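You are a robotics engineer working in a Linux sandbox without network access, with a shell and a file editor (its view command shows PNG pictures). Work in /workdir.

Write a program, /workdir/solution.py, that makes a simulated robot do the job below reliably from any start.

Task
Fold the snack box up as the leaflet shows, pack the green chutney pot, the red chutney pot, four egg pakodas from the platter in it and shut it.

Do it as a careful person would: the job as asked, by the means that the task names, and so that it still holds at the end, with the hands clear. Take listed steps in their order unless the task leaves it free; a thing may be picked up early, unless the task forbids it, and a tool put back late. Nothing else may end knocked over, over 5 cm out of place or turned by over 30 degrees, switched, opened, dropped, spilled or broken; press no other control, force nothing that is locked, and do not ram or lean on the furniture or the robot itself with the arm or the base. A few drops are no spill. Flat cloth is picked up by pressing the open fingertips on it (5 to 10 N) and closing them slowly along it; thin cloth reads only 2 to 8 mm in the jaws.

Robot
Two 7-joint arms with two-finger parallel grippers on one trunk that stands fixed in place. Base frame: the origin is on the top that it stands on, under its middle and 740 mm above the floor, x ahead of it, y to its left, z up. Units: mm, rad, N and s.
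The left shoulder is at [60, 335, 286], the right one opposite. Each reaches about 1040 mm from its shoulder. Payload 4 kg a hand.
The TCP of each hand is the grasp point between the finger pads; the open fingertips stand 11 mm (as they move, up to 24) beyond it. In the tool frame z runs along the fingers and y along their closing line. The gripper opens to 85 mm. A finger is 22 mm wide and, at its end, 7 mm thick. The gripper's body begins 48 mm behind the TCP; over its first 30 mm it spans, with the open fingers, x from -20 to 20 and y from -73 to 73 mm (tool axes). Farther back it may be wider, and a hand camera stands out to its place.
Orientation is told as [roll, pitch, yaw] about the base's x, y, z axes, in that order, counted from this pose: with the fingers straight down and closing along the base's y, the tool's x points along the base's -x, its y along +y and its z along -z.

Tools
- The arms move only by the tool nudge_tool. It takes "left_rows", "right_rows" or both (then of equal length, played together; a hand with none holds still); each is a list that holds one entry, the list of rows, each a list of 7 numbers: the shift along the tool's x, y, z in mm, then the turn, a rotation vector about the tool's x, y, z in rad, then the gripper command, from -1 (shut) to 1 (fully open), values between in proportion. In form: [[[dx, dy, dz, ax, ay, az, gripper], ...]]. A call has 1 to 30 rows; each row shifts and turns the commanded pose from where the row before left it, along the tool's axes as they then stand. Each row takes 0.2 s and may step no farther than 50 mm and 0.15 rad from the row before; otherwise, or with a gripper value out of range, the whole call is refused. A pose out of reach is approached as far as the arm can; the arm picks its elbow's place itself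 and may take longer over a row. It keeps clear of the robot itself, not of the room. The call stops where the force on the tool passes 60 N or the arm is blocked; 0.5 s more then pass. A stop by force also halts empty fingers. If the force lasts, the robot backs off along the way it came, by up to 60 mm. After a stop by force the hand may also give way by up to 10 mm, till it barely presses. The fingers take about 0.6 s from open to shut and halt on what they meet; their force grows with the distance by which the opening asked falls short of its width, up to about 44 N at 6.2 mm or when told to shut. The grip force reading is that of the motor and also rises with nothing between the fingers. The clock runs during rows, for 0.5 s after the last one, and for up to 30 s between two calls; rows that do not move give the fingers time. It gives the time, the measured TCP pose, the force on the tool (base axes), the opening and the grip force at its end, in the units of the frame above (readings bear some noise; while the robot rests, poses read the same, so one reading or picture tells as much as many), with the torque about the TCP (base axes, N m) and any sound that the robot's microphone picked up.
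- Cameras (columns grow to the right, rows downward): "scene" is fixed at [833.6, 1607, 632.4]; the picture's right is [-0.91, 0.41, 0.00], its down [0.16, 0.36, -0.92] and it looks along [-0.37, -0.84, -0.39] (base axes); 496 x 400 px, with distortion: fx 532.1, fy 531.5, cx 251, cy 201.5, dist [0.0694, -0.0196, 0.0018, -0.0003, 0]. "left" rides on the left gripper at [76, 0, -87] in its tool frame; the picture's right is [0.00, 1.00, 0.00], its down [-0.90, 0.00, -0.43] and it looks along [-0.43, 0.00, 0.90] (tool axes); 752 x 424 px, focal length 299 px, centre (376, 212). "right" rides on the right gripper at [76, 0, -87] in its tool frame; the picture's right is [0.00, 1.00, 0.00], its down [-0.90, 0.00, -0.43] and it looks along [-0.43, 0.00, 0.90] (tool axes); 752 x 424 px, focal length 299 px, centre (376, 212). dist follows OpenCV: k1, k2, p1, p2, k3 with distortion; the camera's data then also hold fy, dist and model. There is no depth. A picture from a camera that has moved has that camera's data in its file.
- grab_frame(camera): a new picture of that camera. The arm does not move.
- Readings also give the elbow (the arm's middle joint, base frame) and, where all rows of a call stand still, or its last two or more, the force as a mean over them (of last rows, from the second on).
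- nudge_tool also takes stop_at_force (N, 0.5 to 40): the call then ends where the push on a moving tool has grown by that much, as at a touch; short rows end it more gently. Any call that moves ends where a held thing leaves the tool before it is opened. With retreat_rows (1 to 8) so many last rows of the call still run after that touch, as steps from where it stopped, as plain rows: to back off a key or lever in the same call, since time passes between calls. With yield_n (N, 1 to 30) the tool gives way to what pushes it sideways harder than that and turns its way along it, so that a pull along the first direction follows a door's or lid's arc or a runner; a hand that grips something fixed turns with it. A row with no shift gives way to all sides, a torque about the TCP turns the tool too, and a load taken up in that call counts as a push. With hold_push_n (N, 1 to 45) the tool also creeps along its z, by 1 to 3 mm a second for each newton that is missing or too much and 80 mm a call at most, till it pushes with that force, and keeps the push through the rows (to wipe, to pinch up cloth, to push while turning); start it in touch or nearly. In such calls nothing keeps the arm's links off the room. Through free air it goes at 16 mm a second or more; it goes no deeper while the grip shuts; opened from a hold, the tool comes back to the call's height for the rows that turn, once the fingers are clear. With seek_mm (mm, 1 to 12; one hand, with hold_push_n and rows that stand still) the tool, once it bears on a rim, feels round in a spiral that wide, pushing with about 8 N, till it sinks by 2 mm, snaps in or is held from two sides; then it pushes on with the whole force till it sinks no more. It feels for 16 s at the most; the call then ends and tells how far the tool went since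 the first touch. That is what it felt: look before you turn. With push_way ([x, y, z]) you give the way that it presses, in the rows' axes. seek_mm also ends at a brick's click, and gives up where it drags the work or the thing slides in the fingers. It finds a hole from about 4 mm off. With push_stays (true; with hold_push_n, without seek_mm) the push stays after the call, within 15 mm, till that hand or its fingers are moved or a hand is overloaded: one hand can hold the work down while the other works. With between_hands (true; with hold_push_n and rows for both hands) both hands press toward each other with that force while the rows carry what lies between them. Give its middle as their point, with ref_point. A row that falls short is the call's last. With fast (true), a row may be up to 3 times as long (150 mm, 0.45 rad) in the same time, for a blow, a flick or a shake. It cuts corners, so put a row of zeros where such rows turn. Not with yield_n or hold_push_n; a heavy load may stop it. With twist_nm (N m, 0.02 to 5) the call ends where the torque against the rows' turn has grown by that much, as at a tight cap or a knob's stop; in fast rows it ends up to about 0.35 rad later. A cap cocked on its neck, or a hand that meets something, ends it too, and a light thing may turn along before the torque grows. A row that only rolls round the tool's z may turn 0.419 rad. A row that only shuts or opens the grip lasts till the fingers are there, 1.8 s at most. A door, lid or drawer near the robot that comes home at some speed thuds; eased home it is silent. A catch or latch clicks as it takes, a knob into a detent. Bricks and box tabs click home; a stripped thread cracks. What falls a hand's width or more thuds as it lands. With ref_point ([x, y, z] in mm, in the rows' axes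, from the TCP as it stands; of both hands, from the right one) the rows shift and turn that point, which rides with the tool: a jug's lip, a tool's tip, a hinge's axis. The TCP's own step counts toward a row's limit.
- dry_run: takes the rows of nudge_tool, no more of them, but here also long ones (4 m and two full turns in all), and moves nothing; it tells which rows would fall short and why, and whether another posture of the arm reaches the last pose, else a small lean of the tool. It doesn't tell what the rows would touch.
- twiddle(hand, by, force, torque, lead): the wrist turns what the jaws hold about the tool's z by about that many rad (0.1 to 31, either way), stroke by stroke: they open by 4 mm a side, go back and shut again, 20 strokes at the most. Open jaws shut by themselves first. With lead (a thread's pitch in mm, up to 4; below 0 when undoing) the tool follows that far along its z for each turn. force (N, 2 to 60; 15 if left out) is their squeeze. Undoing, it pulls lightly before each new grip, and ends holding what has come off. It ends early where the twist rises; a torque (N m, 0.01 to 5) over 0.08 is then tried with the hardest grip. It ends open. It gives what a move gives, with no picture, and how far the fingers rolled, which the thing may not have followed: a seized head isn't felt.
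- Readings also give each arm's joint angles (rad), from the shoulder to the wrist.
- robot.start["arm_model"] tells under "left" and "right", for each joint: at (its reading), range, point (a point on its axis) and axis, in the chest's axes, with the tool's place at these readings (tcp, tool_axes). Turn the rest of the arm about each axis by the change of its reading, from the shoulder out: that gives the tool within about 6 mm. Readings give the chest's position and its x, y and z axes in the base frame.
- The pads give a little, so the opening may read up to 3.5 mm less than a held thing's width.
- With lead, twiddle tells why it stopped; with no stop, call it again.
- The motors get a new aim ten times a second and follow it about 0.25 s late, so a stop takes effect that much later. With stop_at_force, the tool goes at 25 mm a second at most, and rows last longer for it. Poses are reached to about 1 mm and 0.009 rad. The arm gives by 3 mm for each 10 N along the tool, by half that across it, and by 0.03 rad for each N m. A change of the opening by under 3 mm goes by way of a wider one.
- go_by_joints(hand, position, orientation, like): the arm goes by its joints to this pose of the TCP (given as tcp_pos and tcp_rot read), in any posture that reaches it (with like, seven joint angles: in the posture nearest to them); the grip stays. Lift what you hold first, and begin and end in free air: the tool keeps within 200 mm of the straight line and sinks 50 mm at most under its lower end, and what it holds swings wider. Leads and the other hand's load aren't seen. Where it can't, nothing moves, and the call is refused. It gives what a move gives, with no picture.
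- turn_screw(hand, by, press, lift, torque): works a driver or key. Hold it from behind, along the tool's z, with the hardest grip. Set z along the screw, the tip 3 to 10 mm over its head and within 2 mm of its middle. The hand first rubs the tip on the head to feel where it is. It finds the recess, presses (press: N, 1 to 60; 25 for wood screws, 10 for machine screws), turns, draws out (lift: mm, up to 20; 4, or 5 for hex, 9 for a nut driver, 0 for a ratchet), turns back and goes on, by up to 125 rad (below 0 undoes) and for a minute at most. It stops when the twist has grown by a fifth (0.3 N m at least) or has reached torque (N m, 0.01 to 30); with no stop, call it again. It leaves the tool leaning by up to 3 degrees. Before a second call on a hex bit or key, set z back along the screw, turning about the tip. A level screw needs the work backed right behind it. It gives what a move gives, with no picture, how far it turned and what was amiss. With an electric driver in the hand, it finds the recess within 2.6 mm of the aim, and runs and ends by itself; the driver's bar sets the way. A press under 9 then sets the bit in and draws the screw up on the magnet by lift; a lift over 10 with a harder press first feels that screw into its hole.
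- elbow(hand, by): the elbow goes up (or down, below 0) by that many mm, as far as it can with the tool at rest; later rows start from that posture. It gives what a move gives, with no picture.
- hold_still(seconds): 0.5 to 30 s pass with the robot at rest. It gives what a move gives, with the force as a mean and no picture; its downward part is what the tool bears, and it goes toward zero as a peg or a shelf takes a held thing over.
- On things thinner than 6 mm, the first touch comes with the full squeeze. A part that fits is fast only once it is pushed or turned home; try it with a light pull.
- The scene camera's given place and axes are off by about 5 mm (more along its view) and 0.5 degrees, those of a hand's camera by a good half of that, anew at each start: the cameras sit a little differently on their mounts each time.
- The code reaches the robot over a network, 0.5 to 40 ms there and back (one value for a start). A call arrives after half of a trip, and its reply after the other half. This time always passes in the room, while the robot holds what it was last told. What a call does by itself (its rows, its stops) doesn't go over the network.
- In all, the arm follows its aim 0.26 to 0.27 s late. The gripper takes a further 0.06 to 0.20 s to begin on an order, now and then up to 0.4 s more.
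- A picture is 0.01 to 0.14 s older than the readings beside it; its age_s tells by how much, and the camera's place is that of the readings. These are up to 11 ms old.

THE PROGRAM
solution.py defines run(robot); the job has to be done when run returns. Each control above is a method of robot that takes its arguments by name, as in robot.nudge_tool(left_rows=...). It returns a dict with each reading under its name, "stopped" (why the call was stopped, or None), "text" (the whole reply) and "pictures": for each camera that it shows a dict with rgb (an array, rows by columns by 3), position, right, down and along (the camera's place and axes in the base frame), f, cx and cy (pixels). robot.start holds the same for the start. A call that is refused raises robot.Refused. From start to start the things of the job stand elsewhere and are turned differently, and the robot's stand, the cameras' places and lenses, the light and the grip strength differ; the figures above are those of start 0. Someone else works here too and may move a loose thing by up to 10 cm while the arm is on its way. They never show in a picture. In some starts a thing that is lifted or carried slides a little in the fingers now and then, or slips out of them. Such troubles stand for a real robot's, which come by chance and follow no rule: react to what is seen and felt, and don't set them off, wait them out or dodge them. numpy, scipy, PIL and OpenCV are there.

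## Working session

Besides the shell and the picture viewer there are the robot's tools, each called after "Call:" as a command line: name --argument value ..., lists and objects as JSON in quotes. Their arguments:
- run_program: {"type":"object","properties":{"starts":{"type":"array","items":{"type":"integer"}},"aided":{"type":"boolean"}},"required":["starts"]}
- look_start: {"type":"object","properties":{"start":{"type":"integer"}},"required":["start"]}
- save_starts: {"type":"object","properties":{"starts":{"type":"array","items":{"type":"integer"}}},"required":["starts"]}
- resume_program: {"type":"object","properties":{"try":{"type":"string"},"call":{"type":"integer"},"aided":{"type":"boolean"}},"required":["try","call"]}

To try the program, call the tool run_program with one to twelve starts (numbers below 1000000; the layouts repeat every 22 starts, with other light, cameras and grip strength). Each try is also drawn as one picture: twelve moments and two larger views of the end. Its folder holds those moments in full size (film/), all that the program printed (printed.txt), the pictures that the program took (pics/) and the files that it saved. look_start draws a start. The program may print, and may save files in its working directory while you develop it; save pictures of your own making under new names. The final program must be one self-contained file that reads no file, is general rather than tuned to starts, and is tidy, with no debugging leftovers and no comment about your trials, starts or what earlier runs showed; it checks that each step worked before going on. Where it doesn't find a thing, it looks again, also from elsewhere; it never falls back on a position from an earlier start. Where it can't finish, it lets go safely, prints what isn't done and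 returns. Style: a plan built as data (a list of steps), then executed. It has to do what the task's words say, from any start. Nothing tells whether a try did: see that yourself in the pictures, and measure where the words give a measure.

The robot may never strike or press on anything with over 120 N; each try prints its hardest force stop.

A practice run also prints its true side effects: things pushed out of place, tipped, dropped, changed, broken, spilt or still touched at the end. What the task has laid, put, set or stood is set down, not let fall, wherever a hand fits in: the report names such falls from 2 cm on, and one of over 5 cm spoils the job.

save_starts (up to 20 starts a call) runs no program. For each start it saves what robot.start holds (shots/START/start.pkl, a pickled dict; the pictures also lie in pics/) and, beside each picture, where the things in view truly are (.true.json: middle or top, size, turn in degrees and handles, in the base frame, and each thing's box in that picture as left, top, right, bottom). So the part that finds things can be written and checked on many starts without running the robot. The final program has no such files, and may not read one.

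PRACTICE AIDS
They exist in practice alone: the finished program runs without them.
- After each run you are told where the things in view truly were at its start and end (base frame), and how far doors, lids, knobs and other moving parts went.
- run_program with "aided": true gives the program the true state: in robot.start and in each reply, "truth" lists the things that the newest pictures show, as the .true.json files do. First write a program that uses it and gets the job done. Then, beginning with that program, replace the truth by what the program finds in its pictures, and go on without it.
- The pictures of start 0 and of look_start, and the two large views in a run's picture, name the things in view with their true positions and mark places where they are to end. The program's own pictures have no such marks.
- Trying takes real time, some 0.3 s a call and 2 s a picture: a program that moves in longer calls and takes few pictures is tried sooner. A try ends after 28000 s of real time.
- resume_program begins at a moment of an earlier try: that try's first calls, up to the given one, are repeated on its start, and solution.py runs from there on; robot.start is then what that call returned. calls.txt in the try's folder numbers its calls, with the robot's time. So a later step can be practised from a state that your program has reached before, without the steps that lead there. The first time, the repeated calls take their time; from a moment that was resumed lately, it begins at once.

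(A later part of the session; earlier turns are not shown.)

Call:
run_program --starts '[1,9,26,6,10,12,15,16,17,18]' --aided true

```text
start 1: the program ran to its end; ended at 349 s after 217 calls; force stops 0; side effects: none; picture: runs/074_start1/film.png
truly, at the start (base frame, mm): snack box middle [163.0, 113.0, 2.0], turned -6.0 degrees; green chutney pot middle [50.0, -228.0, 26.0], turned 91.0 degrees; red chutney pot middle [49.0, -150.0, 26.0], turned 91.0 degrees; egg pakoda middle [133.0, -149.0, 25.0], turned 121.0 degrees; egg pakoda middle [134.0, -227.0, 25.0], turned 51.0 degrees; egg pakoda middle [209.0, -148.0, 25.0], turned -19.0 degrees; egg pakoda middle [210.0, -226.0, 25.0], turned -89.0 degrees; snack box right front ear middle [263.0, -16.0, 2.0], turned to -0.0 degrees (shut 90.0, open 0.0); snack box right side middle [276.0, 101.0, 2.0], turned to 0.0 degrees (shut 90.0, open 0.0); snack box wall top middle [148.0, -35.0, 2.0], turned to -0.0 degrees (shut 90.0, open 0.0); snack box inner wall middle [145.0, -64.0, 2.0], turned to -0.0 degrees (shut 90.0, open 0.0); snack box front wall middle [151.0, -5.0, 2.0], turned to -0.0 degrees (shut 90.0, open 0.0)
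truly, at the end (base frame, mm): snack box middle [200.0, 491.0, 2.0], turned 43.0 degrees; green chutney pot middle [50.0, -228.0, 26.0], turned 91.0 degrees; snack box inside top [199.0, 492.0, 3.0], turned 43.0 degrees; red chutney pot middle [49.0, -150.0, 26.0], turned 91.0 degrees; egg pakoda middle [133.0, -149.0, 25.0], turned 121.0 degrees; egg pakoda middle [134.0, -227.0, 25.0], turned 51.0 degrees; egg pakoda middle [209.0, -148.0, 25.0], turned -19.0 degrees; egg pakoda middle [210.0, -226.0, 25.0], turned -89.0 degrees; snack box right back ear middle [203.0, 654.0, 2.0], turned to 0.6 degrees (shut 90.0, open 0.0); snack box back wall middle [120.0, 577.0, 2.0], turned to 0.0 degrees (shut 90.0, open 0.0); snack box right side middle [283.0, 568.0, 2.0], turned to 0.3 degrees (shut 90.0, open 0.0); snack box right lid wing middle [116.0, 733.0, 2.0], turned to 0.6 degrees (shut 90.0, open 0.0); snack box lid middle [43.0, 660.0, 2.0], turned to -0.0 degrees (shut 90.0, open 0.0); snack box left back ear middle [38.0, 500.0, 2.0], turned to 0.4 degrees (shut 90.0, open 0.0); snack box right front ear middle [363.0, 482.0, 2.0], turned to -0.0 degrees (shut 90.0, open 0.0); snack box left side middle [118.0, 414.0, 2.0], turned to 0.4 degrees (shut 90.0, open 0.0)
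truly, parts that move: snack box right front ear turns from 90 (shut) to 0 (open) degrees: -0 at the start, -0 to -0 on the way, -0 at the end; snack box right side turns from 90 (shut) to 0 (open) degrees: 0 at the start, 0 to 0.3 on the way, 0.3 at the end; snack box wall top turns from 90 (shut) to 0 (open) degrees: -0 at the start, -0 to -0 on the way, 0 at the end; snack box inner wall turns from 90 (shut) to 0 (open) degrees: -0 at the start, -0 to -0 on the way, 0 at the end; snack box front wall turns from 90 (shut) to 0 (open) degrees: -0 at the start, -0 to 0.2 on the way, 0.1 at the end; snack box right back ear turns from 90 (shut) to 0 (open) degrees: 0 at the start, 0 to 0.6 on the way, 0.6 at the end; snack box back wall turns from 90 (shut) to 0 (open) degrees: -0 at the start, -0 to -0 on the way, 0 at the end; snack box right lid wing turns from 90 (shut) to 0 (open) degrees: 0 at the start, 0 to 0.6 on the way, 0.6 at the end
raise the left wall: the hands have no room there
raise the left wall: the hands have no room there
get set: the box is not to be seen
get set: the box is not to be seen
get set: the box is not to be seen
get set: the box is not to be seen
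Stopped, since too many attempts have failed. Not done: raise the left wall; raise the right wall; turn the left front ear in; turn the right front ear in; crease the inner wall; raise the front wall; roll the inner wall down till its tabs click; turn the left back ear in; turn the right back ear in; crease the left wing; crease the right wing; crease the lid's flap; raise the back wall; pack the green chutney pot; pack the red chutney pot; pack egg pakoda 1 of 4; pack egg pakoda 2 of 4; pack egg pakoda 3 of 4; pack egg pakoda 4 of 4; shut the lid with its flaps inside
@35 cal 2:  | @51 move 195,141,-96:  | @58 recover:  | @75 move 256,444,142:  e253 | @90 recover:  e254 [t350, 557s]

start 9: the program ran to its end; ended at 190 s after 111 calls; force stops 0; side effects: none; picture: runs/074_start9/film.png
truly, at the start (base frame, mm): snack box middle [77.0, -162.0, 2.0], turned -175.0 degrees; green chutney pot middle [194.0, 191.0, 26.0], turned -99.0 degrees; snack box inside top [77.0, -164.0, 3.0], turned -175.0 degrees; red chutney pot middle [182.0, 113.0, 26.0], turned -99.0 degrees; egg pakoda middle [24.0, 137.0, 25.0], turned 151.0 degrees; egg pakoda middle [99.0, 126.0, 25.0], turned -69.0 degrees; egg pakoda middle [36.0, 214.0, 25.0], turned 81.0 degrees; egg pakoda middle [111.0, 203.0, 25.0], turned -139.0 degrees; snack box leaflet middle [404.0, -194.0, 133.0], turned -103.0 degrees; snack box left front ear middle [179.0, -35.0, 2.0], turned to -0.0 degrees (shut 90.0, open 0.0); platter middle [111.0, 164.0, 6.0], turned -99.0 degrees; snack box left side middle [189.0, -153.0, 2.0], turned to 0.0 degrees (shut 90.0, open 0.0); snack box inner wall middle [61.0, 15.0, 2.0], turned to -0.0 degrees (shut 90.0, open 0.0); snack box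 wall top middle [64.0, -15.0, 2.0], turned to -0.0 degrees (shut 90.0, open 0.0); snack box front wall middle [66.0, -44.0, 2.0], turned to -0.0 degrees (shut 90.0, open 0.0)
truly, at the end (base frame, mm): snack box middle [119.0, -168.0, 2.0], turned 178.0 degrees; green chutney pot middle [194.0, 191.0, 26.0], turned -99.0 degrees; snack box inside top [119.0, -169.0, 3.0], turned 178.0 degrees; red chutney pot middle [182.0, 113.0, 26.0], turned -99.0 degrees; egg pakoda middle [24.0, 137.0, 25.0], turned 151.0 degrees; egg pakoda middle [99.0, 126.0, 25.0], turned -69.0 degrees; egg pakoda middle [36.0, 214.0, 25.0], turned 81.0 degrees; egg pakoda middle [111.0, 203.0, 25.0], turned -139.0 degrees; snack box left side middle [204.0, -171.0, 28.0], turned to 92.3 degrees (shut 90.0, open 0.0); snack box leaflet middle [404.0, -194.0, 133.0], turned -103.0 degrees; snack box left front ear middle [225.0, -59.0, 29.0], turned to -34.2 degrees (shut 90.0, open 0.0); snack box front wall middle [124.0, -49.0, 2.0], turned to 0.4 degrees (shut 90.0, open 0.0); snack box wall top middle [125.0, -19.0, 2.0], turned to 0.1 degrees (shut 90.0, open 0.0); snack box inner wall middle [126.0, 10.0, 2.0], turned to 0.1 degrees (shut 90.0, open 0.0); snack box right front ear middle [11.0, -45.0, 2.0], turned to 0.1 degrees (shut 90.0, open 0.0); snack box right side middle [6.0, -163.0, 2.0], turned to 0.4 degrees (shut 90.0, open 0.0)
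truly, parts that move: snack box left front ear turns from 90 (shut) to 0 (open) degrees: -0 at the start, -63.6 to -0 on the way, -34.2 at the end; snack box left side turns from 90 (shut) to 0 (open) degrees: 0 at the start, 0 to 157.5 on the way, 92.3 at the end; snack box inner wall turns from 90 (shut) to 0 (open) degrees: -0 at the start, -0 to 0.1 on the way, 0.1 at the end; snack box wall top turns from 90 (shut) to 0 (open) degrees: -0 at the start, -0 to 0.1 on the way, 0.1 at the end; snack box front wall turns from 90 (shut) to 0 (open) degrees: -0 at the start, -0 to 0.4 on the way, 0.4 at the end; snack box left back ear turns from 90 (shut) to 0 (open) degrees: 0 at the start, -66.3 to 0.2 on the way, -33.4 at the end; snack box right front ear turns from 90 (shut) to 0 (open) degrees: -0 at the start, -0 to 0.1 on the way, 0.1 at the end; snack box back wall turns from 90 (shut) to 0 (open) degrees: -0 at the start, -0 to 0.9 on the way, 0.9 at the end
get set: there is no place for the box where the hands have room
get set: there is no place for the box where the hands have room
get set: there is no place for the box where the hands have room
get set: there is no place for the box where the hands have room
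get set: there is no place for the box where the hands have room
get set: there is no place for the box where the hands have room
Stopped, since too many attempts have failed. Not done: raise the right wall; turn the left front ear in; turn the right front ear in; crease the inner wall; raise the front wall; roll the inner wall down till its tabs click; turn the left back ear in; turn the right back ear in; crease the left wing; crease the right wing; crease the lid's flap; raise the back wall; pack the green chutney pot; pack the red chutney pot; pack egg pakoda 1 of 4; pack egg pakoda 2 of 4; pack egg pakoda 3 of 4; pack egg pakoda 4 of 4; shut the lid with its flaps inside
@38 cal 2 2:  | @51 move 125,-167,87:  | @84 lw: lw91 lfe-36 lbe-34 | @89 recover:  | @94 recover:  | @99 recover:  | @104 recover:  | @109 recover:  [t190, 342s]

start 26: the program ran to its end; ended at 917 s after 579 calls; force stops 0; side effects: none; picture: runs/074_start26/film.png
truly, at the start (base frame, mm): snack box middle [162.0, -58.0, 2.0], turned 170.0 degrees; green chutney pot middle [326.0, 332.0, 26.0], turned -70.0 degrees; snack box inside top [161.0, -60.0, 3.0], turned 170.0 degrees; red chutney pot middle [353.0, 259.0, 26.0], turned -70.0 degrees; egg pakoda middle [274.0, 230.0, 25.0], turned -40.0 degrees; egg pakoda middle [176.0, 278.0, 25.0], turned 110.0 degrees; egg pakoda middle [202.0, 204.0, 25.0], turned 180.0 degrees; egg pakoda middle [247.0, 304.0, 25.0], turned -110.0 degrees; snack box left front ear middle [293.0, 38.0, 2.0], turned to -0.0 degrees (shut 90.0, open 0.0); snack box left side middle [273.0, -77.0, 2.0], turned to 0.0 degrees (shut 90.0, open 0.0); snack box leaflet middle [448.0, -194.0, 133.0], turned -100.0 degrees; snack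 box wall top middle [187.0, 88.0, 2.0], turned to -0.0 degrees (shut 90.0, open 0.0); snack box front wall middle [182.0, 59.0, 2.0], turned to -0.0 degrees (shut 90.0, open 0.0); snack box inner wall middle [192.0, 117.0, 2.0], turned to -0.0 degrees (shut 90.0, open 0.0); platter middle [266.0, 269.0, 6.0], turned -70.0 degrees; snack box left back ear middle [253.0, -193.0, 2.0], turned to 0.0 degrees (shut 90.0, open 0.0)
truly, at the end (base frame, mm): snack box middle [272.0, 36.0, 2.0], turned 170.0 degrees; snack box inside top [271.0, 34.0, 3.0], turned 170.0 degrees; red chutney pot middle [228.0, -7.0, 17.0], turned -31.0 degrees; egg pakoda middle [306.0, 22.0, 16.0], turned -8.0 degrees; egg pakoda middle [238.0, 40.0, 16.0], turned -80.0 degrees; egg pakoda middle [249.0, 81.0, 16.0], turned 150.0 degrees; snack box wall top middle [287.0, 123.0, 55.0], turned to 79.8 degrees (shut 90.0, open 0.0); snack box lid middle [271.0, 31.0, 53.0], turned to 91.7 degrees (shut 90.0, open 0.0); platter middle [266.0, 269.0, 6.0], turned -70.0 degrees; snack box inner wall middle [286.0, 119.0, 30.0], turned to 99.3 degrees (shut 90.0, open 0.0); snack box lid flap middle [286.0, 116.0, 29.0], turned to 88.4 degrees (shut 90.0, open 0.0); snack box front wall middle [288.0, 126.0, 28.0], turned to 89.6 degrees (shut 90.0, open 0.0); snack box right lid wing middle [190.0, 48.0, 32.0], turned to 88.0 degrees (shut 90.0, open 0.0); snack box right side middle [186.0, 51.0, 28.0], turned to 89.5 degrees (shut 90.0, open 0.0); snack box left lid wing middle [352.0, 19.0, 32.0], turned to 89.1 degrees (shut 90.0, open 0.0); snack box left side middle [357.0, 21.0, 28.0], turned to 89.4 degrees (shut 90.0, open 0.0)
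truly, parts that move: snack box left front ear turns from 90 (shut) to 0 (open) degrees: -0 at the start, -74.3 to 141.4 on the way, 89.6 at the end; snack box left side turns from 90 (shut) to 0 (open) degrees: 0 at the start, 0 to 159.6 on the way, 89.4 at the end; snack box wall top turns from 90 (shut) to 0 (open) degrees: -0 at the start, -0.1 to 80.6 on the way, 79.8 at the end; snack box front wall turns from 90 (shut) to 0 (open) degrees: -0 at the start, -0 to 91.1 on the way, 89.6 at the end; snack box inner wall turns from 90 (shut) to 0 (open) degrees: -0 at the start, -0 to 136.9 on the way, 99.3 at the end; snack box left back ear turns from 90 (shut) to 0 (open) degrees: 0 at the start, -74.2 to 143 on the way, 84.6 at the end; snack box right front ear turns from 90 (shut) to 0 (open) degrees: -0 at the start, -75.6 to 141.9 on the way, 89.6 at the end; snack box right side turns from 90 (shut) to 0 (open) degrees: 0 at the start, 0 to 160.1 on the way, 89.5 at the end
crease the right wing: the right wing stands at 84 degrees
crease the left wing: the left wing stands at 80 degrees
The box is folded, packed and shut.
@40 cal :  | @53 move 186,-100,73:  | @83 lw: lw94 lfe-42 lbe-41 | @101 move 225,-122,79:  | @130 rw: rw93 rfe-44 rbe-41/0 | @141 move 212,-79,73:  | @163 lfe: lw88 lfe83 | @185 rfe: rfe83 | @208 iw: iw74/68 | @231 fw: rw85 fw54 | @252 fw: lfe90 rfe90 iw95 fw90 wt85/80 | @275 rbe: rbe80 | @300 lbe: lbe83 | @316 move 181,33,91:  | @343 recover: rwg84 | @343 rwg:  | @362 lf: lf58 | @392 recover: lwg81 | @411 lwg: lwg92 | @432 bw: bw34/-0 | @445 move 274,32,80:  | @465 p:  | @480 p:  e3 | @496 p:  | @513 p:  e4 | @530 p:  e4 | @546 p:  e6 | @579 l: lbe95/85 rw92 rbe90/85 lf90 l92 bw89/33 [t917, 1719s]

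start 6: the program crashed; ended at 795 s after 435 calls; force stops 0; side effects: none; picture: runs/074_start6/film.png
truly, at the start (base frame, mm): snack box middle [225.0, 421.0, 2.0], turned 122.0 degrees; green chutney pot middle [465.0, 660.0, 26.0], turned 15.0 degrees; snack box inside top [224.0, 420.0, 3.0], turned 122.0 degrees; red chutney pot middle [541.0, 680.0, 26.0], turned 15.0 degrees; egg pakoda middle [506.0, 505.0, 25.0], turned -165.0 degrees; egg pakoda middle [487.0, 579.0, 25.0], turned -25.0 degrees; egg pakoda middle [581.0, 525.0, 25.0], turned -95.0 degrees; egg pakoda middle [562.0, 599.0, 25.0], turned 45.0 degrees; snack box inner wall middle [376.0, 515.0, 2.0], turned to -0.0 degrees (shut 90.0, open 0.0); snack box wall top middle [351.0, 500.0, 2.0], turned to -0.0 degrees (shut 90.0, open 0.0); snack box front wall middle [326.0, 484.0, 2.0], turned to -0.0 degrees (shut 90.0, open 0.0); snack box left front ear middle [385.0, 387.0, 2.0], turned to -0.0 degrees (shut 90.0, open 0.0); platter middle [523.0, 595.0, 6.0], turned 15.0 degrees; snack box right front ear middle [265.0, 579.0, 2.0], turned to -0.0 degrees (shut 90.0, open 0.0); snack box left side middle [285.0, 325.0, 2.0], turned to -0.0 degrees (shut 90.0, open 0.0); snack box right side middle [165.0, 517.0, 2.0], turned to -0.0 degrees (shut 90.0, open 0.0)
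truly, at the end (base frame, mm): snack box middle [185.0, 214.0, 2.0], turned -37.0 degrees; green chutney pot middle [465.0, 660.0, 26.0], turned 15.0 degrees; snack box inside top [186.0, 215.0, 3.0], turned -37.0 degrees; red chutney pot middle [541.0, 680.0, 26.0], turned 15.0 degrees; egg pakoda middle [506.0, 505.0, 25.0], turned -165.0 degrees; egg pakoda middle [487.0, 579.0, 25.0], turned -25.0 degrees; egg pakoda middle [581.0, 525.0, 25.0], turned -95.0 degrees; egg pakoda middle [562.0, 599.0, 25.0], turned 45.0 degrees; snack box left lid wing middle [240.0, 422.0, 99.0], turned to 90.9 degrees (shut 90.0, open 0.0); snack box lid flap middle [354.0, 437.0, 149.0], turned to 54.7 degrees (shut 90.0, open 0.0); snack box lid middle [310.0, 379.0, 80.0], turned to -1.0 degrees (shut 90.0, open 0.0); snack box right lid wing middle [371.0, 322.0, 99.0], turned to 88.1 degrees (shut 90.0, open 0.0); snack box left back ear middle [194.0, 322.0, 29.0], turned to 84.0 degrees (shut 90.0, open 0.0); snack box left side middle [115.0, 267.0, 28.0], turned to 88.4 degrees (shut 90.0, open 0.0); snack box right back ear middle [286.0, 251.0, 29.0], turned to 84.1 degrees (shut 90.0, open 0.0); snack box back wall middle [254.0, 304.0, 17.0], turned to 34.6 degrees (shut 90.0, open 0.0)
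truly, parts that move: snack box inner wall turns from 90 (shut) to 0 (open) degrees: -0 at the start, -0 to 153.6 on the way, 106.8 at the end; snack box wall top turns from 90 (shut) to 0 (open) degrees: -0 at the start, -0 to 81.7 on the way, 72.1 at the end; snack box front wall turns from 90 (shut) to 0 (open) degrees: -0 at the start, -0 to 95.3 on the way, 89.8 at the end; snack box left front ear turns from 90 (shut) to 0 (open) degrees: -0 at the start, -71.4 to 150.4 on the way, 89.6 at the end; snack box right front ear turns from 90 (shut) to 0 (open) degrees: -0 at the start, -61.5 to 142.8 on the way, 89.6 at the end; snack box left side turns from 90 (shut) to 0 (open) degrees: -0 at the start, -0 to 158.7 on the way, 88.4 at the end; snack box right side turns from 90 (shut) to 0 (open) degrees: -0 at the start, -0 to 155.7 on the way, 88.4 at the end; snack box left back ear turns from 90 (shut) to 0 (open) degrees: 0 at the start, -71.3 to 142.2 on the way, 84 at the end
crease the left wing: the left wing stands at 83 degrees
@40 cal 7 3:  | @52 move 269,394,25:  | @71 lw: lfe-39/0 lbe-39 lw93 | @83 move 288,318,20:  | @105 rw: rw91 rfe-35 rbe-34/0 | @134 rfe: rfe81 | @160 lfe: lfe82/-39 | @177 iw: iw81 | @194 fw: lw83 rw81 fw55 | @223 fw: lfe90 lw88 rw89 rfe90 iw95/99 fw90 wt85/80 | @258 move 188,195,-137:  | @280 rbe: rbe80 | @298 move 265,439,61:  | @319 lbe: lbe83 | @336 move 184,221,-126:  | @353 lf: lf57 | @376 rwg: rwg86 e5 | @401 recover: lwg83 | @416 lwg: lwg90 | @435 bw: bw34 [t794, 1461s]
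Traceback (most recent call last):
  File "solution.py", line 2, in run
    def run(robot): dev_run(robot)
                    ~~~~~~~^^^^^^^
  File "<string>", line 85, in dev_run
  File "/tmp/built_1000.py", line 2379, in run
    job.work()
    ~~~~~~~~^^
  File "/tmp/built_1000.py", line 2366, in work
    step = self.next_step()
  File "/tmp/built_1000.py", line 2332, in next_step
    self.move_box()
    ~~~~~~~~~~~~~^^
  File "<string>", line 80, in move_box
  File "/tmp/built_1000.py", line 2109, in move_box
    later += [self.stroke_for(step, angles) for step in steps]
              ~~~~~~~~~~~~~~~^^^^^^^^^^^^^^
  File "/tmp/built_1000.py", line 2120, in stroke_for
    return step.maker(step.panel, angles)
           ~~~~~~~~~~^^^^^^^^^^^^^^^^^^^^
  File "/tmp/built_1000.py", line 1782, in shut_stroke
    leading = angles[name] < 35 or angles['back wall'] < 72
              ~~~~~~^^^^^^
KeyError: 'lid'

start 10: the program ran to its end; ended at 212 s after 174 calls; force stops 0; side effects: none; picture: runs/074_start10/film.png
truly, at the start (base frame, mm): snack box middle [219.0, 415.0, 2.0], turned 147.0 degrees; green chutney pot middle [506.0, 503.0, 26.0], turned 111.0 degrees; snack box inside top [218.0, 413.0, 3.0], turned 147.0 degrees; red chutney pot middle [478.0, 576.0, 26.0], turned 111.0 degrees; egg pakoda middle [556.0, 606.0, 25.0], turned 141.0 degrees; egg pakoda middle [585.0, 534.0, 25.0], turned 71.0 degrees; egg pakoda middle [656.0, 561.0, 25.0], turned -69.0 degrees; egg pakoda middle [627.0, 634.0, 25.0], turned 1.0 degrees; snack box left front ear middle [378.0, 452.0, 2.0], turned to -0.0 degrees (shut 90.0, open 0.0); snack box wall top middle [299.0, 539.0, 2.0], turned to -0.0 degrees (shut 90.0, open 0.0); snack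 box inner wall middle [315.0, 564.0, 2.0], turned to -0.0 degrees (shut 90.0, open 0.0); snack box front wall middle [283.0, 514.0, 2.0], turned to -0.0 degrees (shut 90.0, open 0.0); snack box left side middle [314.0, 353.0, 2.0], turned to -0.0 degrees (shut 90.0, open 0.0); platter middle [565.0, 568.0, 6.0], turned 111.0 degrees; snack box right front ear middle [188.0, 575.0, 2.0], turned to -0.0 degrees (shut 90.0, open 0.0); snack box leaflet middle [374.0, 97.0, 133.0], turned -139.0 degrees
truly, at the end (base frame, mm): snack box middle [232.0, 402.0, 2.0], turned 142.0 degrees; green chutney pot middle [506.0, 503.0, 26.0], turned 111.0 degrees; snack box inside top [231.0, 401.0, 3.0], turned 142.0 degrees; red chutney pot middle [478.0, 576.0, 26.0], turned 111.0 degrees; egg pakoda middle [556.0, 606.0, 25.0], turned 141.0 degrees; egg pakoda middle [585.0, 534.0, 25.0], turned 71.0 degrees; egg pakoda middle [656.0, 561.0, 25.0], turned -69.0 degrees; egg pakoda middle [627.0, 634.0, 25.0], turned 1.0 degrees; snack box right front ear middle [216.0, 564.0, 2.0], turned to 0.0 degrees (shut 90.0, open 0.0); snack box front wall middle [305.0, 495.0, 2.0], turned to 0.0 degrees (shut 90.0, open 0.0); snack box wall top middle [323.0, 519.0, 2.0], turned to -0.0 degrees (shut 90.0, open 0.0); snack box inner wall middle [342.0, 542.0, 2.0], turned to -0.0 degrees (shut 90.0, open 0.0); snack box right side middle [143.0, 472.0, 2.0], turned to 0.1 degrees (shut 90.0, open 0.0); snack box left front ear middle [394.0, 425.0, 2.0], turned to 0.0 degrees (shut 90.0, open 0.0); snack box left side middle [321.0, 333.0, 2.0], turned to 0.1 degrees (shut 90.0, open 0.0); snack box right back ear middle [71.0, 379.0, 2.0], turned to 0.0 degrees (shut 90.0, open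 0.0)
truly, parts that move: snack box left front ear turns from 90 (shut) to 0 (open) degrees: -0 at the start, -0 to -0 on the way, 0 at the end; snack box wall top turns from 90 (shut) to 0 (open) degrees: -0 at the start, -0 to -0 on the way, -0 at the end; snack box inner wall turns from 90 (shut) to 0 (open) degrees: -0 at the start, -0 to -0 on the way, -0 at the end; snack box front wall turns from 90 (shut) to 0 (open) degrees: -0 at the start, -0 to -0 on the way, 0 at the end; snack box left side turns from 90 (shut) to 0 (open) degrees: -0 at the start, -0 to 0.1 on the way, 0.1 at the end; snack box right front ear turns from 90 (shut) to 0 (open) degrees: -0 at the start, -0 to -0 on the way, 0 at the end; snack box right side turns from 90 (shut) to 0 (open) degrees: -0 at the start, -0 to 0.1 on the way, 0.1 at the end; snack box left lid wing turns from 90 (shut) to 0 (open) degrees: 0 at the start, 0 to 0 on the way, 0 at the end
get set: the box is not to be seen
get set: the box is not to be seen
get set: the box is not to be seen
get set: the box is not to be seen
get set: the box is not to be seen
get set: the box is not to be seen
Stopped, since too many attempts have failed. Not done: raise the left wall; raise the right wall; turn the left front ear in; turn the right front ear in; crease the inner wall; raise the front wall; roll the inner wall down till its tabs click; turn the left back ear in; turn the right back ear in; crease the left wing; crease the right wing; crease the lid's flap; raise the back wall; pack the green chutney pot; pack the red chutney pot; pack egg pakoda 1 of 4; pack egg pakoda 2 of 4; pack egg pakoda 3 of 4; pack egg pakoda 4 of 4; shut the lid with its flaps inside
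@33 cal 3:  [t212, 367s]

start 12: the program crashed; ended at 718 s after 417 calls; force stops 0; side effects: none; picture: runs/074_start12/film.png
truly, at the start (base frame, mm): snack box middle [277.0, 338.0, 2.0], turned 139.0 degrees; green chutney pot middle [511.0, 537.0, 26.0], turned 149.0 degrees; snack box inside top [276.0, 336.0, 3.0], turned 139.0 degrees; red chutney pot middle [444.0, 577.0, 26.0], turned 149.0 degrees; egg pakoda middle [525.0, 715.0, 25.0], turned 39.0 degrees; egg pakoda middle [554.0, 610.0, 25.0], turned 109.0 degrees; egg pakoda middle [592.0, 675.0, 25.0], turned -31.0 degrees; egg pakoda middle [486.0, 649.0, 25.0], turned 179.0 degrees; snack box inner wall middle [394.0, 471.0, 2.0], turned to -0.0 degrees (shut 90.0, open 0.0); snack box wall top middle [374.0, 449.0, 2.0], turned to -0.0 degrees (shut 90.0, open 0.0); snack box front wall middle [355.0, 427.0, 2.0], turned to -0.0 degrees (shut 90.0, open 0.0); snack box left front ear middle [439.0, 352.0, 2.0], turned to -0.0 degrees (shut 90.0, open 0.0); snack box leaflet middle [403.0, 57.0, 133.0], turned -143.0 degrees; snack box right front ear middle [269.0, 500.0, 2.0], turned to -0.0 degrees (shut 90.0, open 0.0); snack box left side middle [362.0, 263.0, 2.0], turned to 0.0 degrees (shut 90.0, open 0.0); platter middle [517.0, 624.0, 6.0], turned 149.0 degrees
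truly, at the end (base frame, mm): snack box middle [513.0, 355.0, 2.0], turned 80.0 degrees; green chutney pot middle [497.0, 583.0, 32.0], turned -173.0 degrees; snack box inside top [512.0, 355.0, 3.0], turned 80.0 degrees; red chutney pot middle [444.0, 577.0, 26.0], turned 149.0 degrees; egg pakoda middle [525.0, 715.0, 25.0], turned 39.0 degrees; egg pakoda middle [554.0, 610.0, 25.0], turned 109.0 degrees; egg pakoda middle [592.0, 675.0, 25.0], turned -31.0 degrees; egg pakoda middle [486.0, 650.0, 25.0], turned 179.0 degrees; snack box left lid wing middle [307.0, 307.0, 103.0], turned to 86.0 degrees (shut 90.0, open 0.0); snack box leaflet middle [403.0, 57.0, 133.0], turned -143.0 degrees; snack box left back ear middle [413.0, 314.0, 29.0], turned to 84.0 degrees (shut 90.0, open 0.0); snack box left side middle [498.0, 269.0, 28.0], turned to 88.5 degrees (shut 90.0, open 0.0); snack box lid flap middle [244.0, 403.0, 159.0], turned to 49.4 degrees (shut 90.0, open 0.0); snack box lid middle [312.0, 391.0, 84.0], turned to 3.5 degrees (shut 90.0, open 0.0); snack box right lid wing middle [336.0, 470.0, 103.0], turned to 90.1 degrees (shut 90.0, open 0.0); snack box right side middle [528.0, 441.0, 28.0], turned to 88.6 degrees (shut 90.0, open 0.0)
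truly, parts that move: snack box inner wall turns from 90 (shut) to 0 (open) degrees: -0 at the start, -0 to 150.6 on the way, 102.1 at the end; snack box wall top turns from 90 (shut) to 0 (open) degrees: -0 at the start, -2.2 to 81 on the way, 76.9 at the end; snack box front wall turns from 90 (shut) to 0 (open) degrees: -0 at the start, -0 to 94.8 on the way, 89.6 at the end; snack box left front ear turns from 90 (shut) to 0 (open) degrees: -0 at the start, -75 to 148.2 on the way, 89.6 at the end; snack box right front ear turns from 90 (shut) to 0 (open) degrees: -0 at the start, -69.8 to 142.5 on the way, 89.6 at the end; snack box left side turns from 90 (shut) to 0 (open) degrees: 0 at the start, 0 to 160 on the way, 88.5 at the end; snack box left back ear turns from 90 (shut) to 0 (open) degrees: 0 at the start, -75 to 142.3 on the way, 84 at the end; snack box left lid wing turns from 90 (shut) to 0 (open) degrees: 0 at the start, 0 to 145.5 on the way, 86 at the end
#367 t625 nudg6 | R 0,1,9 F0,-2,2 w50 g0 de14 stopped in row 6 (right hand): the arm was blocked
pack the green chutney pot: the fingers have found no food
@26 cal 1:  | @37 move 278,358,46:  | @63 lw: lfe-42 lbe-41 lw95 | @74 move 257,320,-2:  | @94 rw: lw89 rw93 rfe-38 rbe-37/0 | @117 lfe: lfe83 | @147 rfe: rfe80 | @163 iw: rw88 iw74 | @184 fw: lw83 rw82 fw54 | @212 fw: lfe90 lw88 rw88 rfe90 iw95/99 fw90 wt85/80 | @229 move 455,347,20:  | @252 lbe: lbe82 | @276 rbe: rbe83/-38 | @297 move 515,368,-10:  | @315 rwg: rwg89 | @335 lf: lf50 | @360 lwg: lwg85 | @379 bw: bw36 | @396 recover:  [t718, 1278s]
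Traceback (most recent call last):
  File "solution.py", line 2, in run
    def run(robot): dev_run(robot)
                    ~~~~~~~^^^^^^^
  File "<string>", line 85, in dev_run
  File "/tmp/built_1000.py", line 2379, in run
    job.work()
    ~~~~~~~~^^
  File "/tmp/built_1000.py", line 2367, in work
    (self.fold if isinstance(step, Fold) else self.pack)(step)
    ~~~~~~~~~~~~~~~~~~~~~~~~~~~~~~~~~~~~~~~~~~~~~~~~~~~~^^^^^^
  File "/tmp/built_1000.py", line 2292, in pack
    foot, neighbours = self.look_for(step.kind)
                       ~~~~~~~~~~~~~^^^^^^^^^^^
  File "/tmp/built_1000.py", line 2259, in look_for
    points = np.linspace(points, carry(self.box, SLOTS[[0, 1, 2, 3, 4, 5, 0, 1, 2]]), 4)[attempt]
             ~~~~~~~~~~~~~~~~~~~~~~~~~~~~~~~~~~~~~~~~~~~~~~~~~~~~~~~~~~~~~~~~~~~~~~~~~~~^^^^^^^^^
IndexError: index 4 is out of bounds for axis 0 with size 4

start 15: the program crashed; ended at 960 s after 538 calls; force stops 0; side effects: none; picture: runs/074_start15/film.png
truly, at the start (base frame, mm): snack box middle [278.0, 340.0, 2.0], turned 153.0 degrees; green chutney pot middle [704.0, 455.0, 26.0], turned -121.0 degrees; snack box inside top [277.0, 338.0, 3.0], turned 153.0 degrees; red chutney pot middle [664.0, 388.0, 26.0], turned -121.0 degrees; egg pakoda middle [567.0, 538.0, 25.0], turned 59.0 degrees; egg pakoda middle [632.0, 498.0, 25.0], turned -161.0 degrees; egg pakoda middle [592.0, 432.0, 25.0], turned -91.0 degrees; egg pakoda middle [527.0, 471.0, 25.0], turned 129.0 degrees; snack box inner wall middle [358.0, 498.0, 2.0], turned to -0.0 degrees (shut 90.0, open 0.0); snack box wall top middle [345.0, 472.0, 2.0], turned to -0.0 degrees (shut 90.0, open 0.0); snack box front wall middle [331.0, 445.0, 2.0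], turned to -0.0 degrees (shut 90.0, open 0.0); snack box left front ear middle [432.0, 393.0, 2.0], turned to -0.0 degrees (shut 90.0, open 0.0); snack box leaflet middle [401.0, 65.0, 133.0], turned -121.0 degrees; snack box right front ear middle [230.0, 496.0, 2.0], turned to -0.0 degrees (shut 90.0, open 0.0); platter middle [617.0, 462.0, 6.0], turned -121.0 degrees; snack box left side middle [379.0, 289.0, 2.0], turned to 0.0 degrees (shut 90.0, open 0.0)
truly, at the end (base frame, mm): snack box middle [320.0, 432.0, 2.0], turned -34.0 degrees; green chutney pot middle [674.0, 447.0, 32.0], turned -154.0 degrees; snack box inside top [321.0, 433.0, 3.0], turned -34.0 degrees; red chutney pot middle [663.0, 389.0, 26.0], turned -122.0 degrees; egg pakoda middle [569.0, 540.0, 25.0], turned 58.0 degrees; egg pakoda middle [633.0, 500.0, 25.0], turned -162.0 degrees; egg pakoda middle [592.0, 434.0, 25.0], turned -92.0 degrees; egg pakoda middle [528.0, 474.0, 25.0], turned 128.0 degrees; snack box left lid wing middle [361.0, 637.0, 104.0], turned to 92.9 degrees (shut 90.0, open 0.0); snack box wall top middle [270.0, 358.0, 55.0], turned to 85.5 degrees (shut 90.0, open 0.0); snack box inner wall middle [272.0, 362.0, 29.0], turned to 93.7 degrees (shut 90.0, open 0.0); snack box front wall middle [268.0, 356.0, 28.0], turned to 89.5 degrees (shut 90.0, open 0.0); snack box lid flap middle [471.0, 655.0, 161.0], turned to 57.4 degrees (shut 90.0, open 0.0); snack box right front ear middle [318.0, 326.0, 28.0], turned to 89.6 degrees (shut 90.0, open 0.0); snack box left back ear middle [323.0, 539.0, 29.0], turned to 84.7 degrees (shut 90.0, open 0.0); snack box lid middle [434.0, 600.0, 85.0], turned to 2.9 degrees (shut 90.0, open 0.0)
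truly, parts that move: snack box inner wall turns from 90 (shut) to 0 (open) degrees: -0 at the start, -0 to 147.9 on the way, 93.7 at the end; snack box wall top turns from 90 (shut) to 0 (open) degrees: -0 at the start, -1.6 to 89.8 on the way, 85.5 at the end; snack box front wall turns from 90 (shut) to 0 (open) degrees: -0 at the start, -0 to 93.4 on the way, 89.5 at the end; snack box left front ear turns from 90 (shut) to 0 (open) degrees: -0 at the start, -76.1 to 141.3 on the way, 89.6 at the end; snack box right front ear turns from 90 (shut) to 0 (open) degrees: -0 at the start, -75.5 to 141.5 on the way, 89.6 at the end; snack box left side turns from 90 (shut) to 0 (open) degrees: 0 at the start, 0 to 160.5 on the way, 89 at the end; snack box left lid wing turns from 90 (shut) to 0 (open) degrees: 0 at the start, 0 to 155.9 on the way, 92.9 at the end; snack box lid turns from 90 (shut) to 0 (open) degrees: 0 at the start, -5.5 to 3.1 on the way, 2.9 at the end
#114 t196 nudg6 | R -1,1,9 F2,-0,3 w50 g0 de9 stopped in row 6 (right hand): the arm was blocked
#388 t709 nudg6 | R -258,25,9 F2,0,3 w49 g0 de2 stopped in row 6 (right hand): the arm was blocked
crease the left wing: the left wing stands at 81 degrees
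crease the right wing: the right wing stands at 84 degrees
pack the green chutney pot: the fingers have found no food
@36 cal 2:  | @47 move 261,408,62:  | @79 lw: lfe-43 lbe-43 lw94 | @103 move 282,449,-58: lw88 | @129 rw: rfe-43 rbe-40 rw94 | @154 lfe: lfe84 | @176 rfe: rfe81 | @188 move 278,340,31:  | @206 iw: lbe-35 iw74 | @228 fw: lw82 rw83 fw54 | @256 fw: lfe90/84 lw89 rfe90 rw89 iw95/90 fw90 wt85/89 | @269 move 243,213,-112:  | @295 rbe: rbe82 | @311 move 384,391,14:  | @331 lbe: lbe82 | @353 move 242,210,-112:  | @379 lf: lf60 | @405 recover: lwg81 | @422 lwg: lwg92 | @448 recover: rwg84 | @465 rwg: rwg91 | @483 bw: bw37 | @497 move 321,432,-124:  | @516 recover:  [t960, 1799s]
Traceback (most recent call last):
  File "solution.py", line 2, in run
    def run(robot): dev_run(robot)
                    ~~~~~~~^^^^^^^
  File "<string>", line 85, in dev_run
  File "/tmp/built_1000.py", line 2379, in run
    job.work()
    ~~~~~~~~^^
  File "/tmp/built_1000.py", line 2367, in work
    (self.fold if isinstance(step, Fold) else self.pack)(step)
    ~~~~~~~~~~~~~~~~~~~~~~~~~~~~~~~~~~~~~~~~~~~~~~~~~~~~^^^^^^
  File "/tmp/built_1000.py", line 2292, in pack
    foot, neighbours = self.look_for(step.kind)
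                       ~~~~~~~~~~~~~^^^^^^^^^^^
  File "/tmp/built_1000.py", line 2259, in look_for
    points = np.linspace(points, carry(self.box, SLOTS[[0, 1, 2, 3, 4, 5, 0, 1, 2]]), 4)[attempt]
             ~~~~~~~~~~~~~~~~~~~~~~~~~~~~~~~~~~~~~~~~~~~~~~~~~~~~~~~~~~~~~~~~~~~~~~~~~~~^^^^^^^^^
IndexError: index 4 is out of bounds for axis 0 with size 4

start 16: the program crashed; ended at 885 s after 484 calls; force stops 0; side effects: none; picture: runs/074_start16/film.png
truly, at the start (base frame, mm): snack box middle [262.0, 417.0, 2.0], turned 145.0 degrees; green chutney pot middle [603.0, 601.0, 26.0], turned -30.0 degrees; snack box inside top [261.0, 416.0, 3.0], turned 145.0 degrees; red chutney pot middle [670.0, 562.0, 26.0], turned -30.0 degrees; egg pakoda middle [561.0, 529.0, 25.0], turned -70.0 degrees; egg pakoda middle [590.0, 424.0, 25.0], turned -140.0 degrees; egg pakoda middle [628.0, 489.0, 25.0], turned 0.0 degrees; egg pakoda middle [522.0, 463.0, 25.0], turned 150.0 degrees; snack box inner wall middle [363.0, 564.0, 2.0], turned to -0.0 degrees (shut 90.0, open 0.0); snack box wall top middle [346.0, 540.0, 2.0], turned to -0.0 degrees (shut 90.0, open 0.0); snack box front wall middle [329.0, 515.0, 2.0], turned to -0.0 degrees (shut 90.0, open 0.0); snack box left front ear middle [422.0, 450.0, 2.0], turned to -0.0 degrees (shut 90.0, open 0.0); platter middle [597.0, 514.0, 6.0], turned -30.0 degrees; snack box right front ear middle [235.0, 578.0, 2.0], turned to -0.0 degrees (shut 90.0, open 0.0); snack box left side middle [355.0, 353.0, 2.0], turned to 0.0 degrees (shut 90.0, open 0.0); snack box leaflet middle [398.0, 86.0, 133.0], turned -126.0 degrees
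truly, at the end (base frame, mm): snack box middle [218.0, 203.0, 2.0], turned -15.0 degrees; green chutney pot middle [603.0, 601.0, 26.0], turned -30.0 degrees; snack box inside top [219.0, 204.0, 3.0], turned -15.0 degrees; red chutney pot middle [670.0, 562.0, 26.0], turned -30.0 degrees; egg pakoda middle [561.0, 529.0, 25.0], turned -70.0 degrees; egg pakoda middle [590.0, 424.0, 25.0], turned -140.0 degrees; egg pakoda middle [628.0, 489.0, 25.0], turned 0.0 degrees; egg pakoda middle [522.0, 463.0, 25.0], turned 150.0 degrees; snack box left lid wing middle [191.0, 419.0, 95.0], turned to 89.7 degrees (shut 90.0, open 0.0); snack box lid flap middle [292.0, 477.0, 142.0], turned to 58.5 degrees (shut 90.0, open 0.0); snack box lid middle [273.0, 406.0, 75.0], turned to -2.7 degrees (shut 90.0, open 0.0); snack box left back ear middle [186.0, 306.0, 29.0], turned to 84.3 degrees (shut 90.0, open 0.0); snack box right lid wing middle [350.0, 377.0, 95.0], turned to 89.5 degrees (shut 90.0, open 0.0); snack box left side middle [134.0, 225.0, 28.0], turned to 88.7 degrees (shut 90.0, open 0.0); snack box back wall middle [248.0, 313.0, 16.0], turned to 33.6 degrees (shut 90.0, open 0.0); snack box right back ear middle [298.0, 276.0, 29.0], turned to 84.4 degrees (shut 90.0, open 0.0)
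truly, parts that move: snack box inner wall turns from 90 (shut) to 0 (open) degrees: -0 at the start, -0 to 153.5 on the way, 97.1 at the end; snack box wall top turns from 90 (shut) to 0 (open) degrees: -0 at the start, -0 to 90.2 on the way, 82 at the end; snack box front wall turns from 90 (shut) to 0 (open) degrees: -0 at the start, -0 to 95 on the way, 89.5 at the end; snack box left front ear turns from 90 (shut) to 0 (open) degrees: -0 at the start, -69.5 to 141.8 on the way, 89.6 at the end; snack box right front ear turns from 90 (shut) to 0 (open) degrees: -0 at the start, -78.1 to 149.8 on the way, 89.6 at the end; snack box left side turns from 90 (shut) to 0 (open) degrees: 0 at the start, 0 to 158.1 on the way, 88.7 at the end; snack box right side turns from 90 (shut) to 0 (open) degrees: 0 at the start, 0 to 161.1 on the way, 89.8 at the end; snack box left lid wing turns from 90 (shut) to 0 (open) degrees: 0 at the start, 0 to 155 on the way, 89.7 at the end
crease the right wing: the right wing stands at 84 degrees
crease the left wing: the left wing stands at 80 degrees
@36 cal 3 2:  | @50 move 258,421,54:  | @77 lw: lw92 lfe-37/0 lbe-39 | @102 move 261,446,-60:  | @131 rw: rw93 rfe-47 rbe-40/-44 e3 | @156 lfe: lfe83 e3 | @180 rfe: lw87 rw88 rfe82 | @193 move 240,333,23:  | @210 iw: iw83 | @229 fw: lw78 fw53 e5 | @240 move 274,344,28: lfe78/84 lbe-24/-19 e4 | @266 fw: lw89 lfe90/84 lbe-19 rfe90 iw95/90 fw90 wt85/90 | @283 move 240,241,-110:  | @309 rbe: rbe81 | @324 move 341,360,45:  | @345 lbe: lbe82 | @361 move 220,218,-104:  | @381 lf: lf58 | @411 recover: rwg84 e6 | @425 rwg: lf65/59 rwg89 e7 | @448 recover: lf58 lwg80 | @466 lwg: lwg89 | @484 bw: bw32 [t885, 1729s]
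Traceback (most recent call last):
  File "solution.py", line 2, in run
    def run(robot): dev_run(robot)
                    ~~~~~~~^^^^^^^
  File "<string>", line 85, in dev_run
  File "/tmp/built_1000.py", line 2379, in run
    job.work()
    ~~~~~~~~^^
  File "/tmp/built_1000.py", line 2366, in work
    step = self.next_step()
  File "/tmp/built_1000.py", line 2332, in next_step
    self.move_box()
    ~~~~~~~~~~~~~^^
  File "<string>", line 80, in move_box
  File "/tmp/built_1000.py", line 2109, in move_box
    later += [self.stroke_for(step, angles) for step in steps]
              ~~~~~~~~~~~~~~~^^^^^^^^^^^^^^
  File "/tmp/built_1000.py", line 2120, in stroke_for
    return step.maker(step.panel, angles)
           ~~~~~~~~~~^^^^^^^^^^^^^^^^^^^^
  File "/tmp/built_1000.py", line 1782, in shut_stroke
    leading = angles[name] < 35 or angles['back wall'] < 72
              ~~~~~~^^^^^^
KeyError: 'lid'

start 17: the program ran to its end; ended at 1047 s after 633 calls; force stops 0; side effects: none; picture: runs/074_start17/film.png
truly, at the start (base frame, mm): snack box middle [265.0, 382.0, 2.0], turned 141.0 degrees; green chutney pot middle [504.0, 630.0, 26.0], turned 38.0 degrees; snack box inside top [264.0, 381.0, 3.0], turned 141.0 degrees; red chutney pot middle [565.0, 678.0, 26.0], turned 38.0 degrees; egg pakoda middle [556.0, 564.0, 25.0], turned -2.0 degrees; egg pakoda middle [664.0, 552.0, 25.0], turned -72.0 degrees; egg pakoda middle [617.0, 612.0, 25.0], turned 68.0 degrees; egg pakoda middle [603.0, 504.0, 25.0], turned -142.0 degrees; snack box inner wall middle [378.0, 519.0, 2.0], turned to -0.0 degrees (shut 90.0, open 0.0); snack box wall top middle [359.0, 497.0, 2.0], turned to -0.0 degrees (shut 90.0, open 0.0); snack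 box front wall middle [340.0, 473.0, 2.0], turned to -0.0 degrees (shut 90.0, open 0.0); snack box right front ear middle [252.0, 545.0, 2.0], turned to -0.0 degrees (shut 90.0, open 0.0); platter middle [583.0, 593.0, 6.0], turned 38.0 degrees; snack box left front ear middle [427.0, 401.0, 2.0], turned to -0.0 degrees (shut 90.0, open 0.0); snack box leaflet middle [427.0, 74.0, 133.0], turned -127.0 degrees; snack box left side middle [352.0, 310.0, 2.0], turned to 0.0 degrees (shut 90.0, open 0.0)
truly, at the end (base frame, mm): snack box inside top [349.0, 426.0, 3.0], turned -4.0 degrees; snack box lid middle [349.0, 431.0, 52.0], turned to 93.7 degrees (shut 90.0, open 0.0); snack box back wall middle [355.0, 517.0, 28.0], turned to 87.7 degrees (shut 90.0, open 0.0); snack box left lid wing middle [267.0, 433.0, 32.0], turned to 88.0 degrees (shut 90.0, open 0.0); snack box left side middle [262.0, 430.0, 28.0], turned to 89.5 degrees (shut 90.0, open 0.0); snack box right lid wing middle [432.0, 423.0, 32.0], turned to 88.1 degrees (shut 90.0, open 0.0); snack box wall top middle [344.0, 336.0, 56.0], turned to 70.8 degrees (shut 90.0, open 0.0); snack box right side middle [435.0, 419.0, 28.0], turned to 89.5 degrees (shut 90.0, open 0.0); snack box lid flap middle [344.0, 344.0, 28.0], turned to 84.7 degrees (shut 90.0, open 0.0); snack box inner wall middle [344.0, 339.0, 31.0], turned to 109.3 degrees (shut 90.0, open 0.0); snack box front wall middle [343.0, 333.0, 28.0], turned to 89.9 degrees (shut 90.0, open 0.0); snack box leaflet middle [430.0, 71.0, 133.0], turned -127.0 degrees; platter middle [583.0, 593.0, 6.0], turned 38.0 degrees
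truly, parts that move: snack box inner wall turns from 90 (shut) to 0 (open) degrees: -0 at the start, -0 to 154.7 on the way, 109.3 at the end; snack box wall top turns from 90 (shut) to 0 (open) degrees: -0 at the start, -0 to 83.2 on the way, 70.8 at the end; snack box front wall turns from 90 (shut) to 0 (open) degrees: -0 at the start, -0 to 95 on the way, 89.9 at the end; snack box right front ear turns from 90 (shut) to 0 (open) degrees: -0 at the start, -59.2 to 142.2 on the way, 89.6 at the end; snack box left front ear turns from 90 (shut) to 0 (open) degrees: -0 at the start, -77.2 to 151.2 on the way, 89.6 at the end; snack box left side turns from 90 (shut) to 0 (open) degrees: 0 at the start, 0 to 160.8 on the way, 89.5 at the end; snack box left lid wing turns from 90 (shut) to 0 (open) degrees: 0 at the start, 0 to 144.6 on the way, 88 at the end; snack box left back ear turns from 90 (shut) to 0 (open) degrees: 0 at the start, -77.2 to 141.2 on the way, 89.5 at the end
crease the right wing: the right wing stands at 84 degrees
#397 t718 nudg6 | R -0,-0,9 F2,-0,3 w50 g0 de13 stopped in row 6 (right hand): the arm was blocked
shut the lid with its flaps inside: the flap has not gone in
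shut the lid with its flaps inside: the flap has not gone in
The box is folded, packed and shut.
@30 cal 3 4:  | @43 move 283,400,48:  | @69 lw: lw95 lfe-44 lbe-43 | @79 move 261,400,24: lw90 | @97 rw: rfe-31 rbe-30 rw91 | @121 rfe: rfe81 | @144 lfe: lfe81 | @165 iw: iw81 | @188 fw: lw83 rw81 fw55 | @210 fw: lw89 lfe90 rfe90 rw87 iw95 fw90 wt85 | @224 move 267,225,-110:  | @248 rbe: rbe80 | @262 move 409,385,40:  | @283 lbe: lbe80 | @303 lf: lf53/0 | @329 recover: rwg84/0 | @350 rwg: rwg89 | @369 lwg: lwg84 | @389 move 354,471,-85:  | @407 bw: bw33/0 | @425 p:  | @441 p:  | @459 p:  | @476 p:  e6 | @495 p:  e7 | @514 p:  | @549 recover: l50 bw53/34 | @581 recover: lf43 e3 | @599 move 346,421,-90: lbe85 rbe86 | @633 l: rw93 l96 bw89 [t1046, 2048s]

start 18: the program ran to its end; ended at 922 s after 547 calls; force stops 0; side effects: none; picture: runs/074_start18/film.png
truly, at the start (base frame, mm): snack box middle [221.0, 456.0, 2.0], turned 143.0 degrees; green chutney pot middle [653.0, 546.0, 26.0], turned -130.0 degrees; snack box inside top [220.0, 454.0, 3.0], turned 143.0 degrees; red chutney pot middle [603.0, 486.0, 26.0], turned -130.0 degrees; egg pakoda middle [539.0, 540.0, 25.0], turned -100.0 degrees; egg pakoda middle [481.0, 589.0, 25.0], turned 120.0 degrees; egg pakoda middle [531.0, 649.0, 25.0], turned 50.0 degrees; egg pakoda middle [589.0, 600.0, 25.0], turned -170.0 degrees; snack box left front ear middle [382.0, 480.0, 2.0], turned to -0.0 degrees (shut 90.0, open 0.0); snack box front wall middle [293.0, 550.0, 2.0], turned to -0.0 degrees (shut 90.0, open 0.0); snack box wall top middle [311.0, 573.0, 2.0], turned to -0.0 degrees (shut 90.0, open 0.0); snack box inner wall middle [329.0, 597.0, 2.0], turned to -0.0 degrees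 (shut 90.0, open 0.0); snack box left side middle [311.0, 387.0, 2.0], turned to 0.0 degrees (shut 90.0, open 0.0); platter middle [568.0, 566.0, 6.0], turned -130.0 degrees; snack box leaflet middle [430.0, 186.0, 133.0], turned -139.0 degrees; snack box right front ear middle [202.0, 618.0, 2.0], turned to -0.0 degrees (shut 90.0, open 0.0)
truly, at the end (base frame, mm): snack box middle [297.0, 482.0, 2.0], turned -5.0 degrees; snack box inside top [297.0, 483.0, 3.0], turned -5.0 degrees; snack box lid middle [298.0, 489.0, 52.0], turned to 93.6 degrees (shut 90.0, open 0.0); snack box right lid wing middle [379.0, 479.0, 32.0], turned to 89.6 degrees (shut 90.0, open 0.0); snack box right side middle [384.0, 474.0, 28.0], turned to 89.5 degrees (shut 90.0, open 0.0); snack box wall top middle [290.0, 394.0, 55.0], turned to 74.7 degrees (shut 90.0, open 0.0); snack box leaflet middle [430.0, 186.0, 133.0], turned -139.0 degrees; snack box lid flap middle [291.0, 402.0, 28.0], turned to 86.2 degrees (shut 90.0, open 0.0); snack box back wall middle [305.0, 574.0, 28.0], turned to 87.7 degrees (shut 90.0, open 0.0); snack box inner wall middle [290.0, 397.0, 30.0], turned to 104.2 degrees (shut 90.0, open 0.0); snack box front wall middle [290.0, 390.0, 28.0], turned to 89.7 degrees (shut 90.0, open 0.0); snack box left lid wing middle [215.0, 493.0, 32.0], turned to 88.0 degrees (shut 90.0, open 0.0); snack box left side middle [211.0, 489.0, 28.0], turned to 89.5 degrees (shut 90.0, open 0.0); platter middle [568.0, 566.0, 6.0], turned -130.0 degrees
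truly, parts that move: snack box left front ear turns from 90 (shut) to 0 (open) degrees: -0 at the start, -74.9 to 146 on the way, 89.9 at the end; snack box front wall turns from 90 (shut) to 0 (open) degrees: -0 at the start, -0 to 94.7 on the way, 89.7 at the end; snack box wall top turns from 90 (shut) to 0 (open) degrees: -0 at the start, -0 to 81.8 on the way, 74.7 at the end; snack box inner wall turns from 90 (shut) to 0 (open) degrees: -0 at the start, -0 to 154.8 on the way, 104.2 at the end; snack box left side turns from 90 (shut) to 0 (open) degrees: 0 at the start, 0 to 159.8 on the way, 89.5 at the end; snack box right front ear turns from 90 (shut) to 0 (open) degrees: -0 at the start, -76.4 to 142.8 on the way, 89.7 at the end; snack box left lid wing turns from 90 (shut) to 0 (open) degrees: 0 at the start, 0 to 144.3 on the way, 88 at the end; snack box left back ear turns from 90 (shut) to 0 (open) degrees: 0 at the start, -74.8 to 142 on the way, 83.9 at the end
#64 t121 nudg6 | R -25,-27,-13 F-4,-2,10 w63 g13 de17 stopped in row 6 (right hand): the arm was blocked
crease the right wing: the right wing stands at 82 degrees
#409 t728 nudg6 | R 0,-0,9 F1,-0,2 w50 g0 de10 stopped in row 6 (right hand): the arm was blocked
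The box is folded, packed and shut.
@30 cal 9:  | @53 lw: lw95 lfe-42/-0 lbe-42 | @79 rw: lw88 rfe-39 rbe-36/0 rw92 | @98 move 200,452,-38:  | @121 lfe: lfe83 | @144 rfe: rfe82 | @164 iw: iw81 | @187 fw: rw82/88 fw55 | @206 fw: lfe90 rfe90 rw88 iw95 fw90 wt85/80 | @224 move 312,496,-81:  | @254 lbe: lbe81 | @287 rbe: rbe82 | @305 move 312,611,82:  | @323 lf: lf51 | @341 lwg: lwg84 | @365 recover: rwg82/1 | @381 rwg: rwg89/83 | @399 move 305,484,-92:  | @419 bw: bw34/0 | @434 p:  | @450 p:  e7 | @466 p:  e6 | @481 p:  | @497 p:  e6 | @513 p:  e3 | @547 l: lbe94/84 rbe95/90 lf90 bw89 l93 [t922, 1715s]
```

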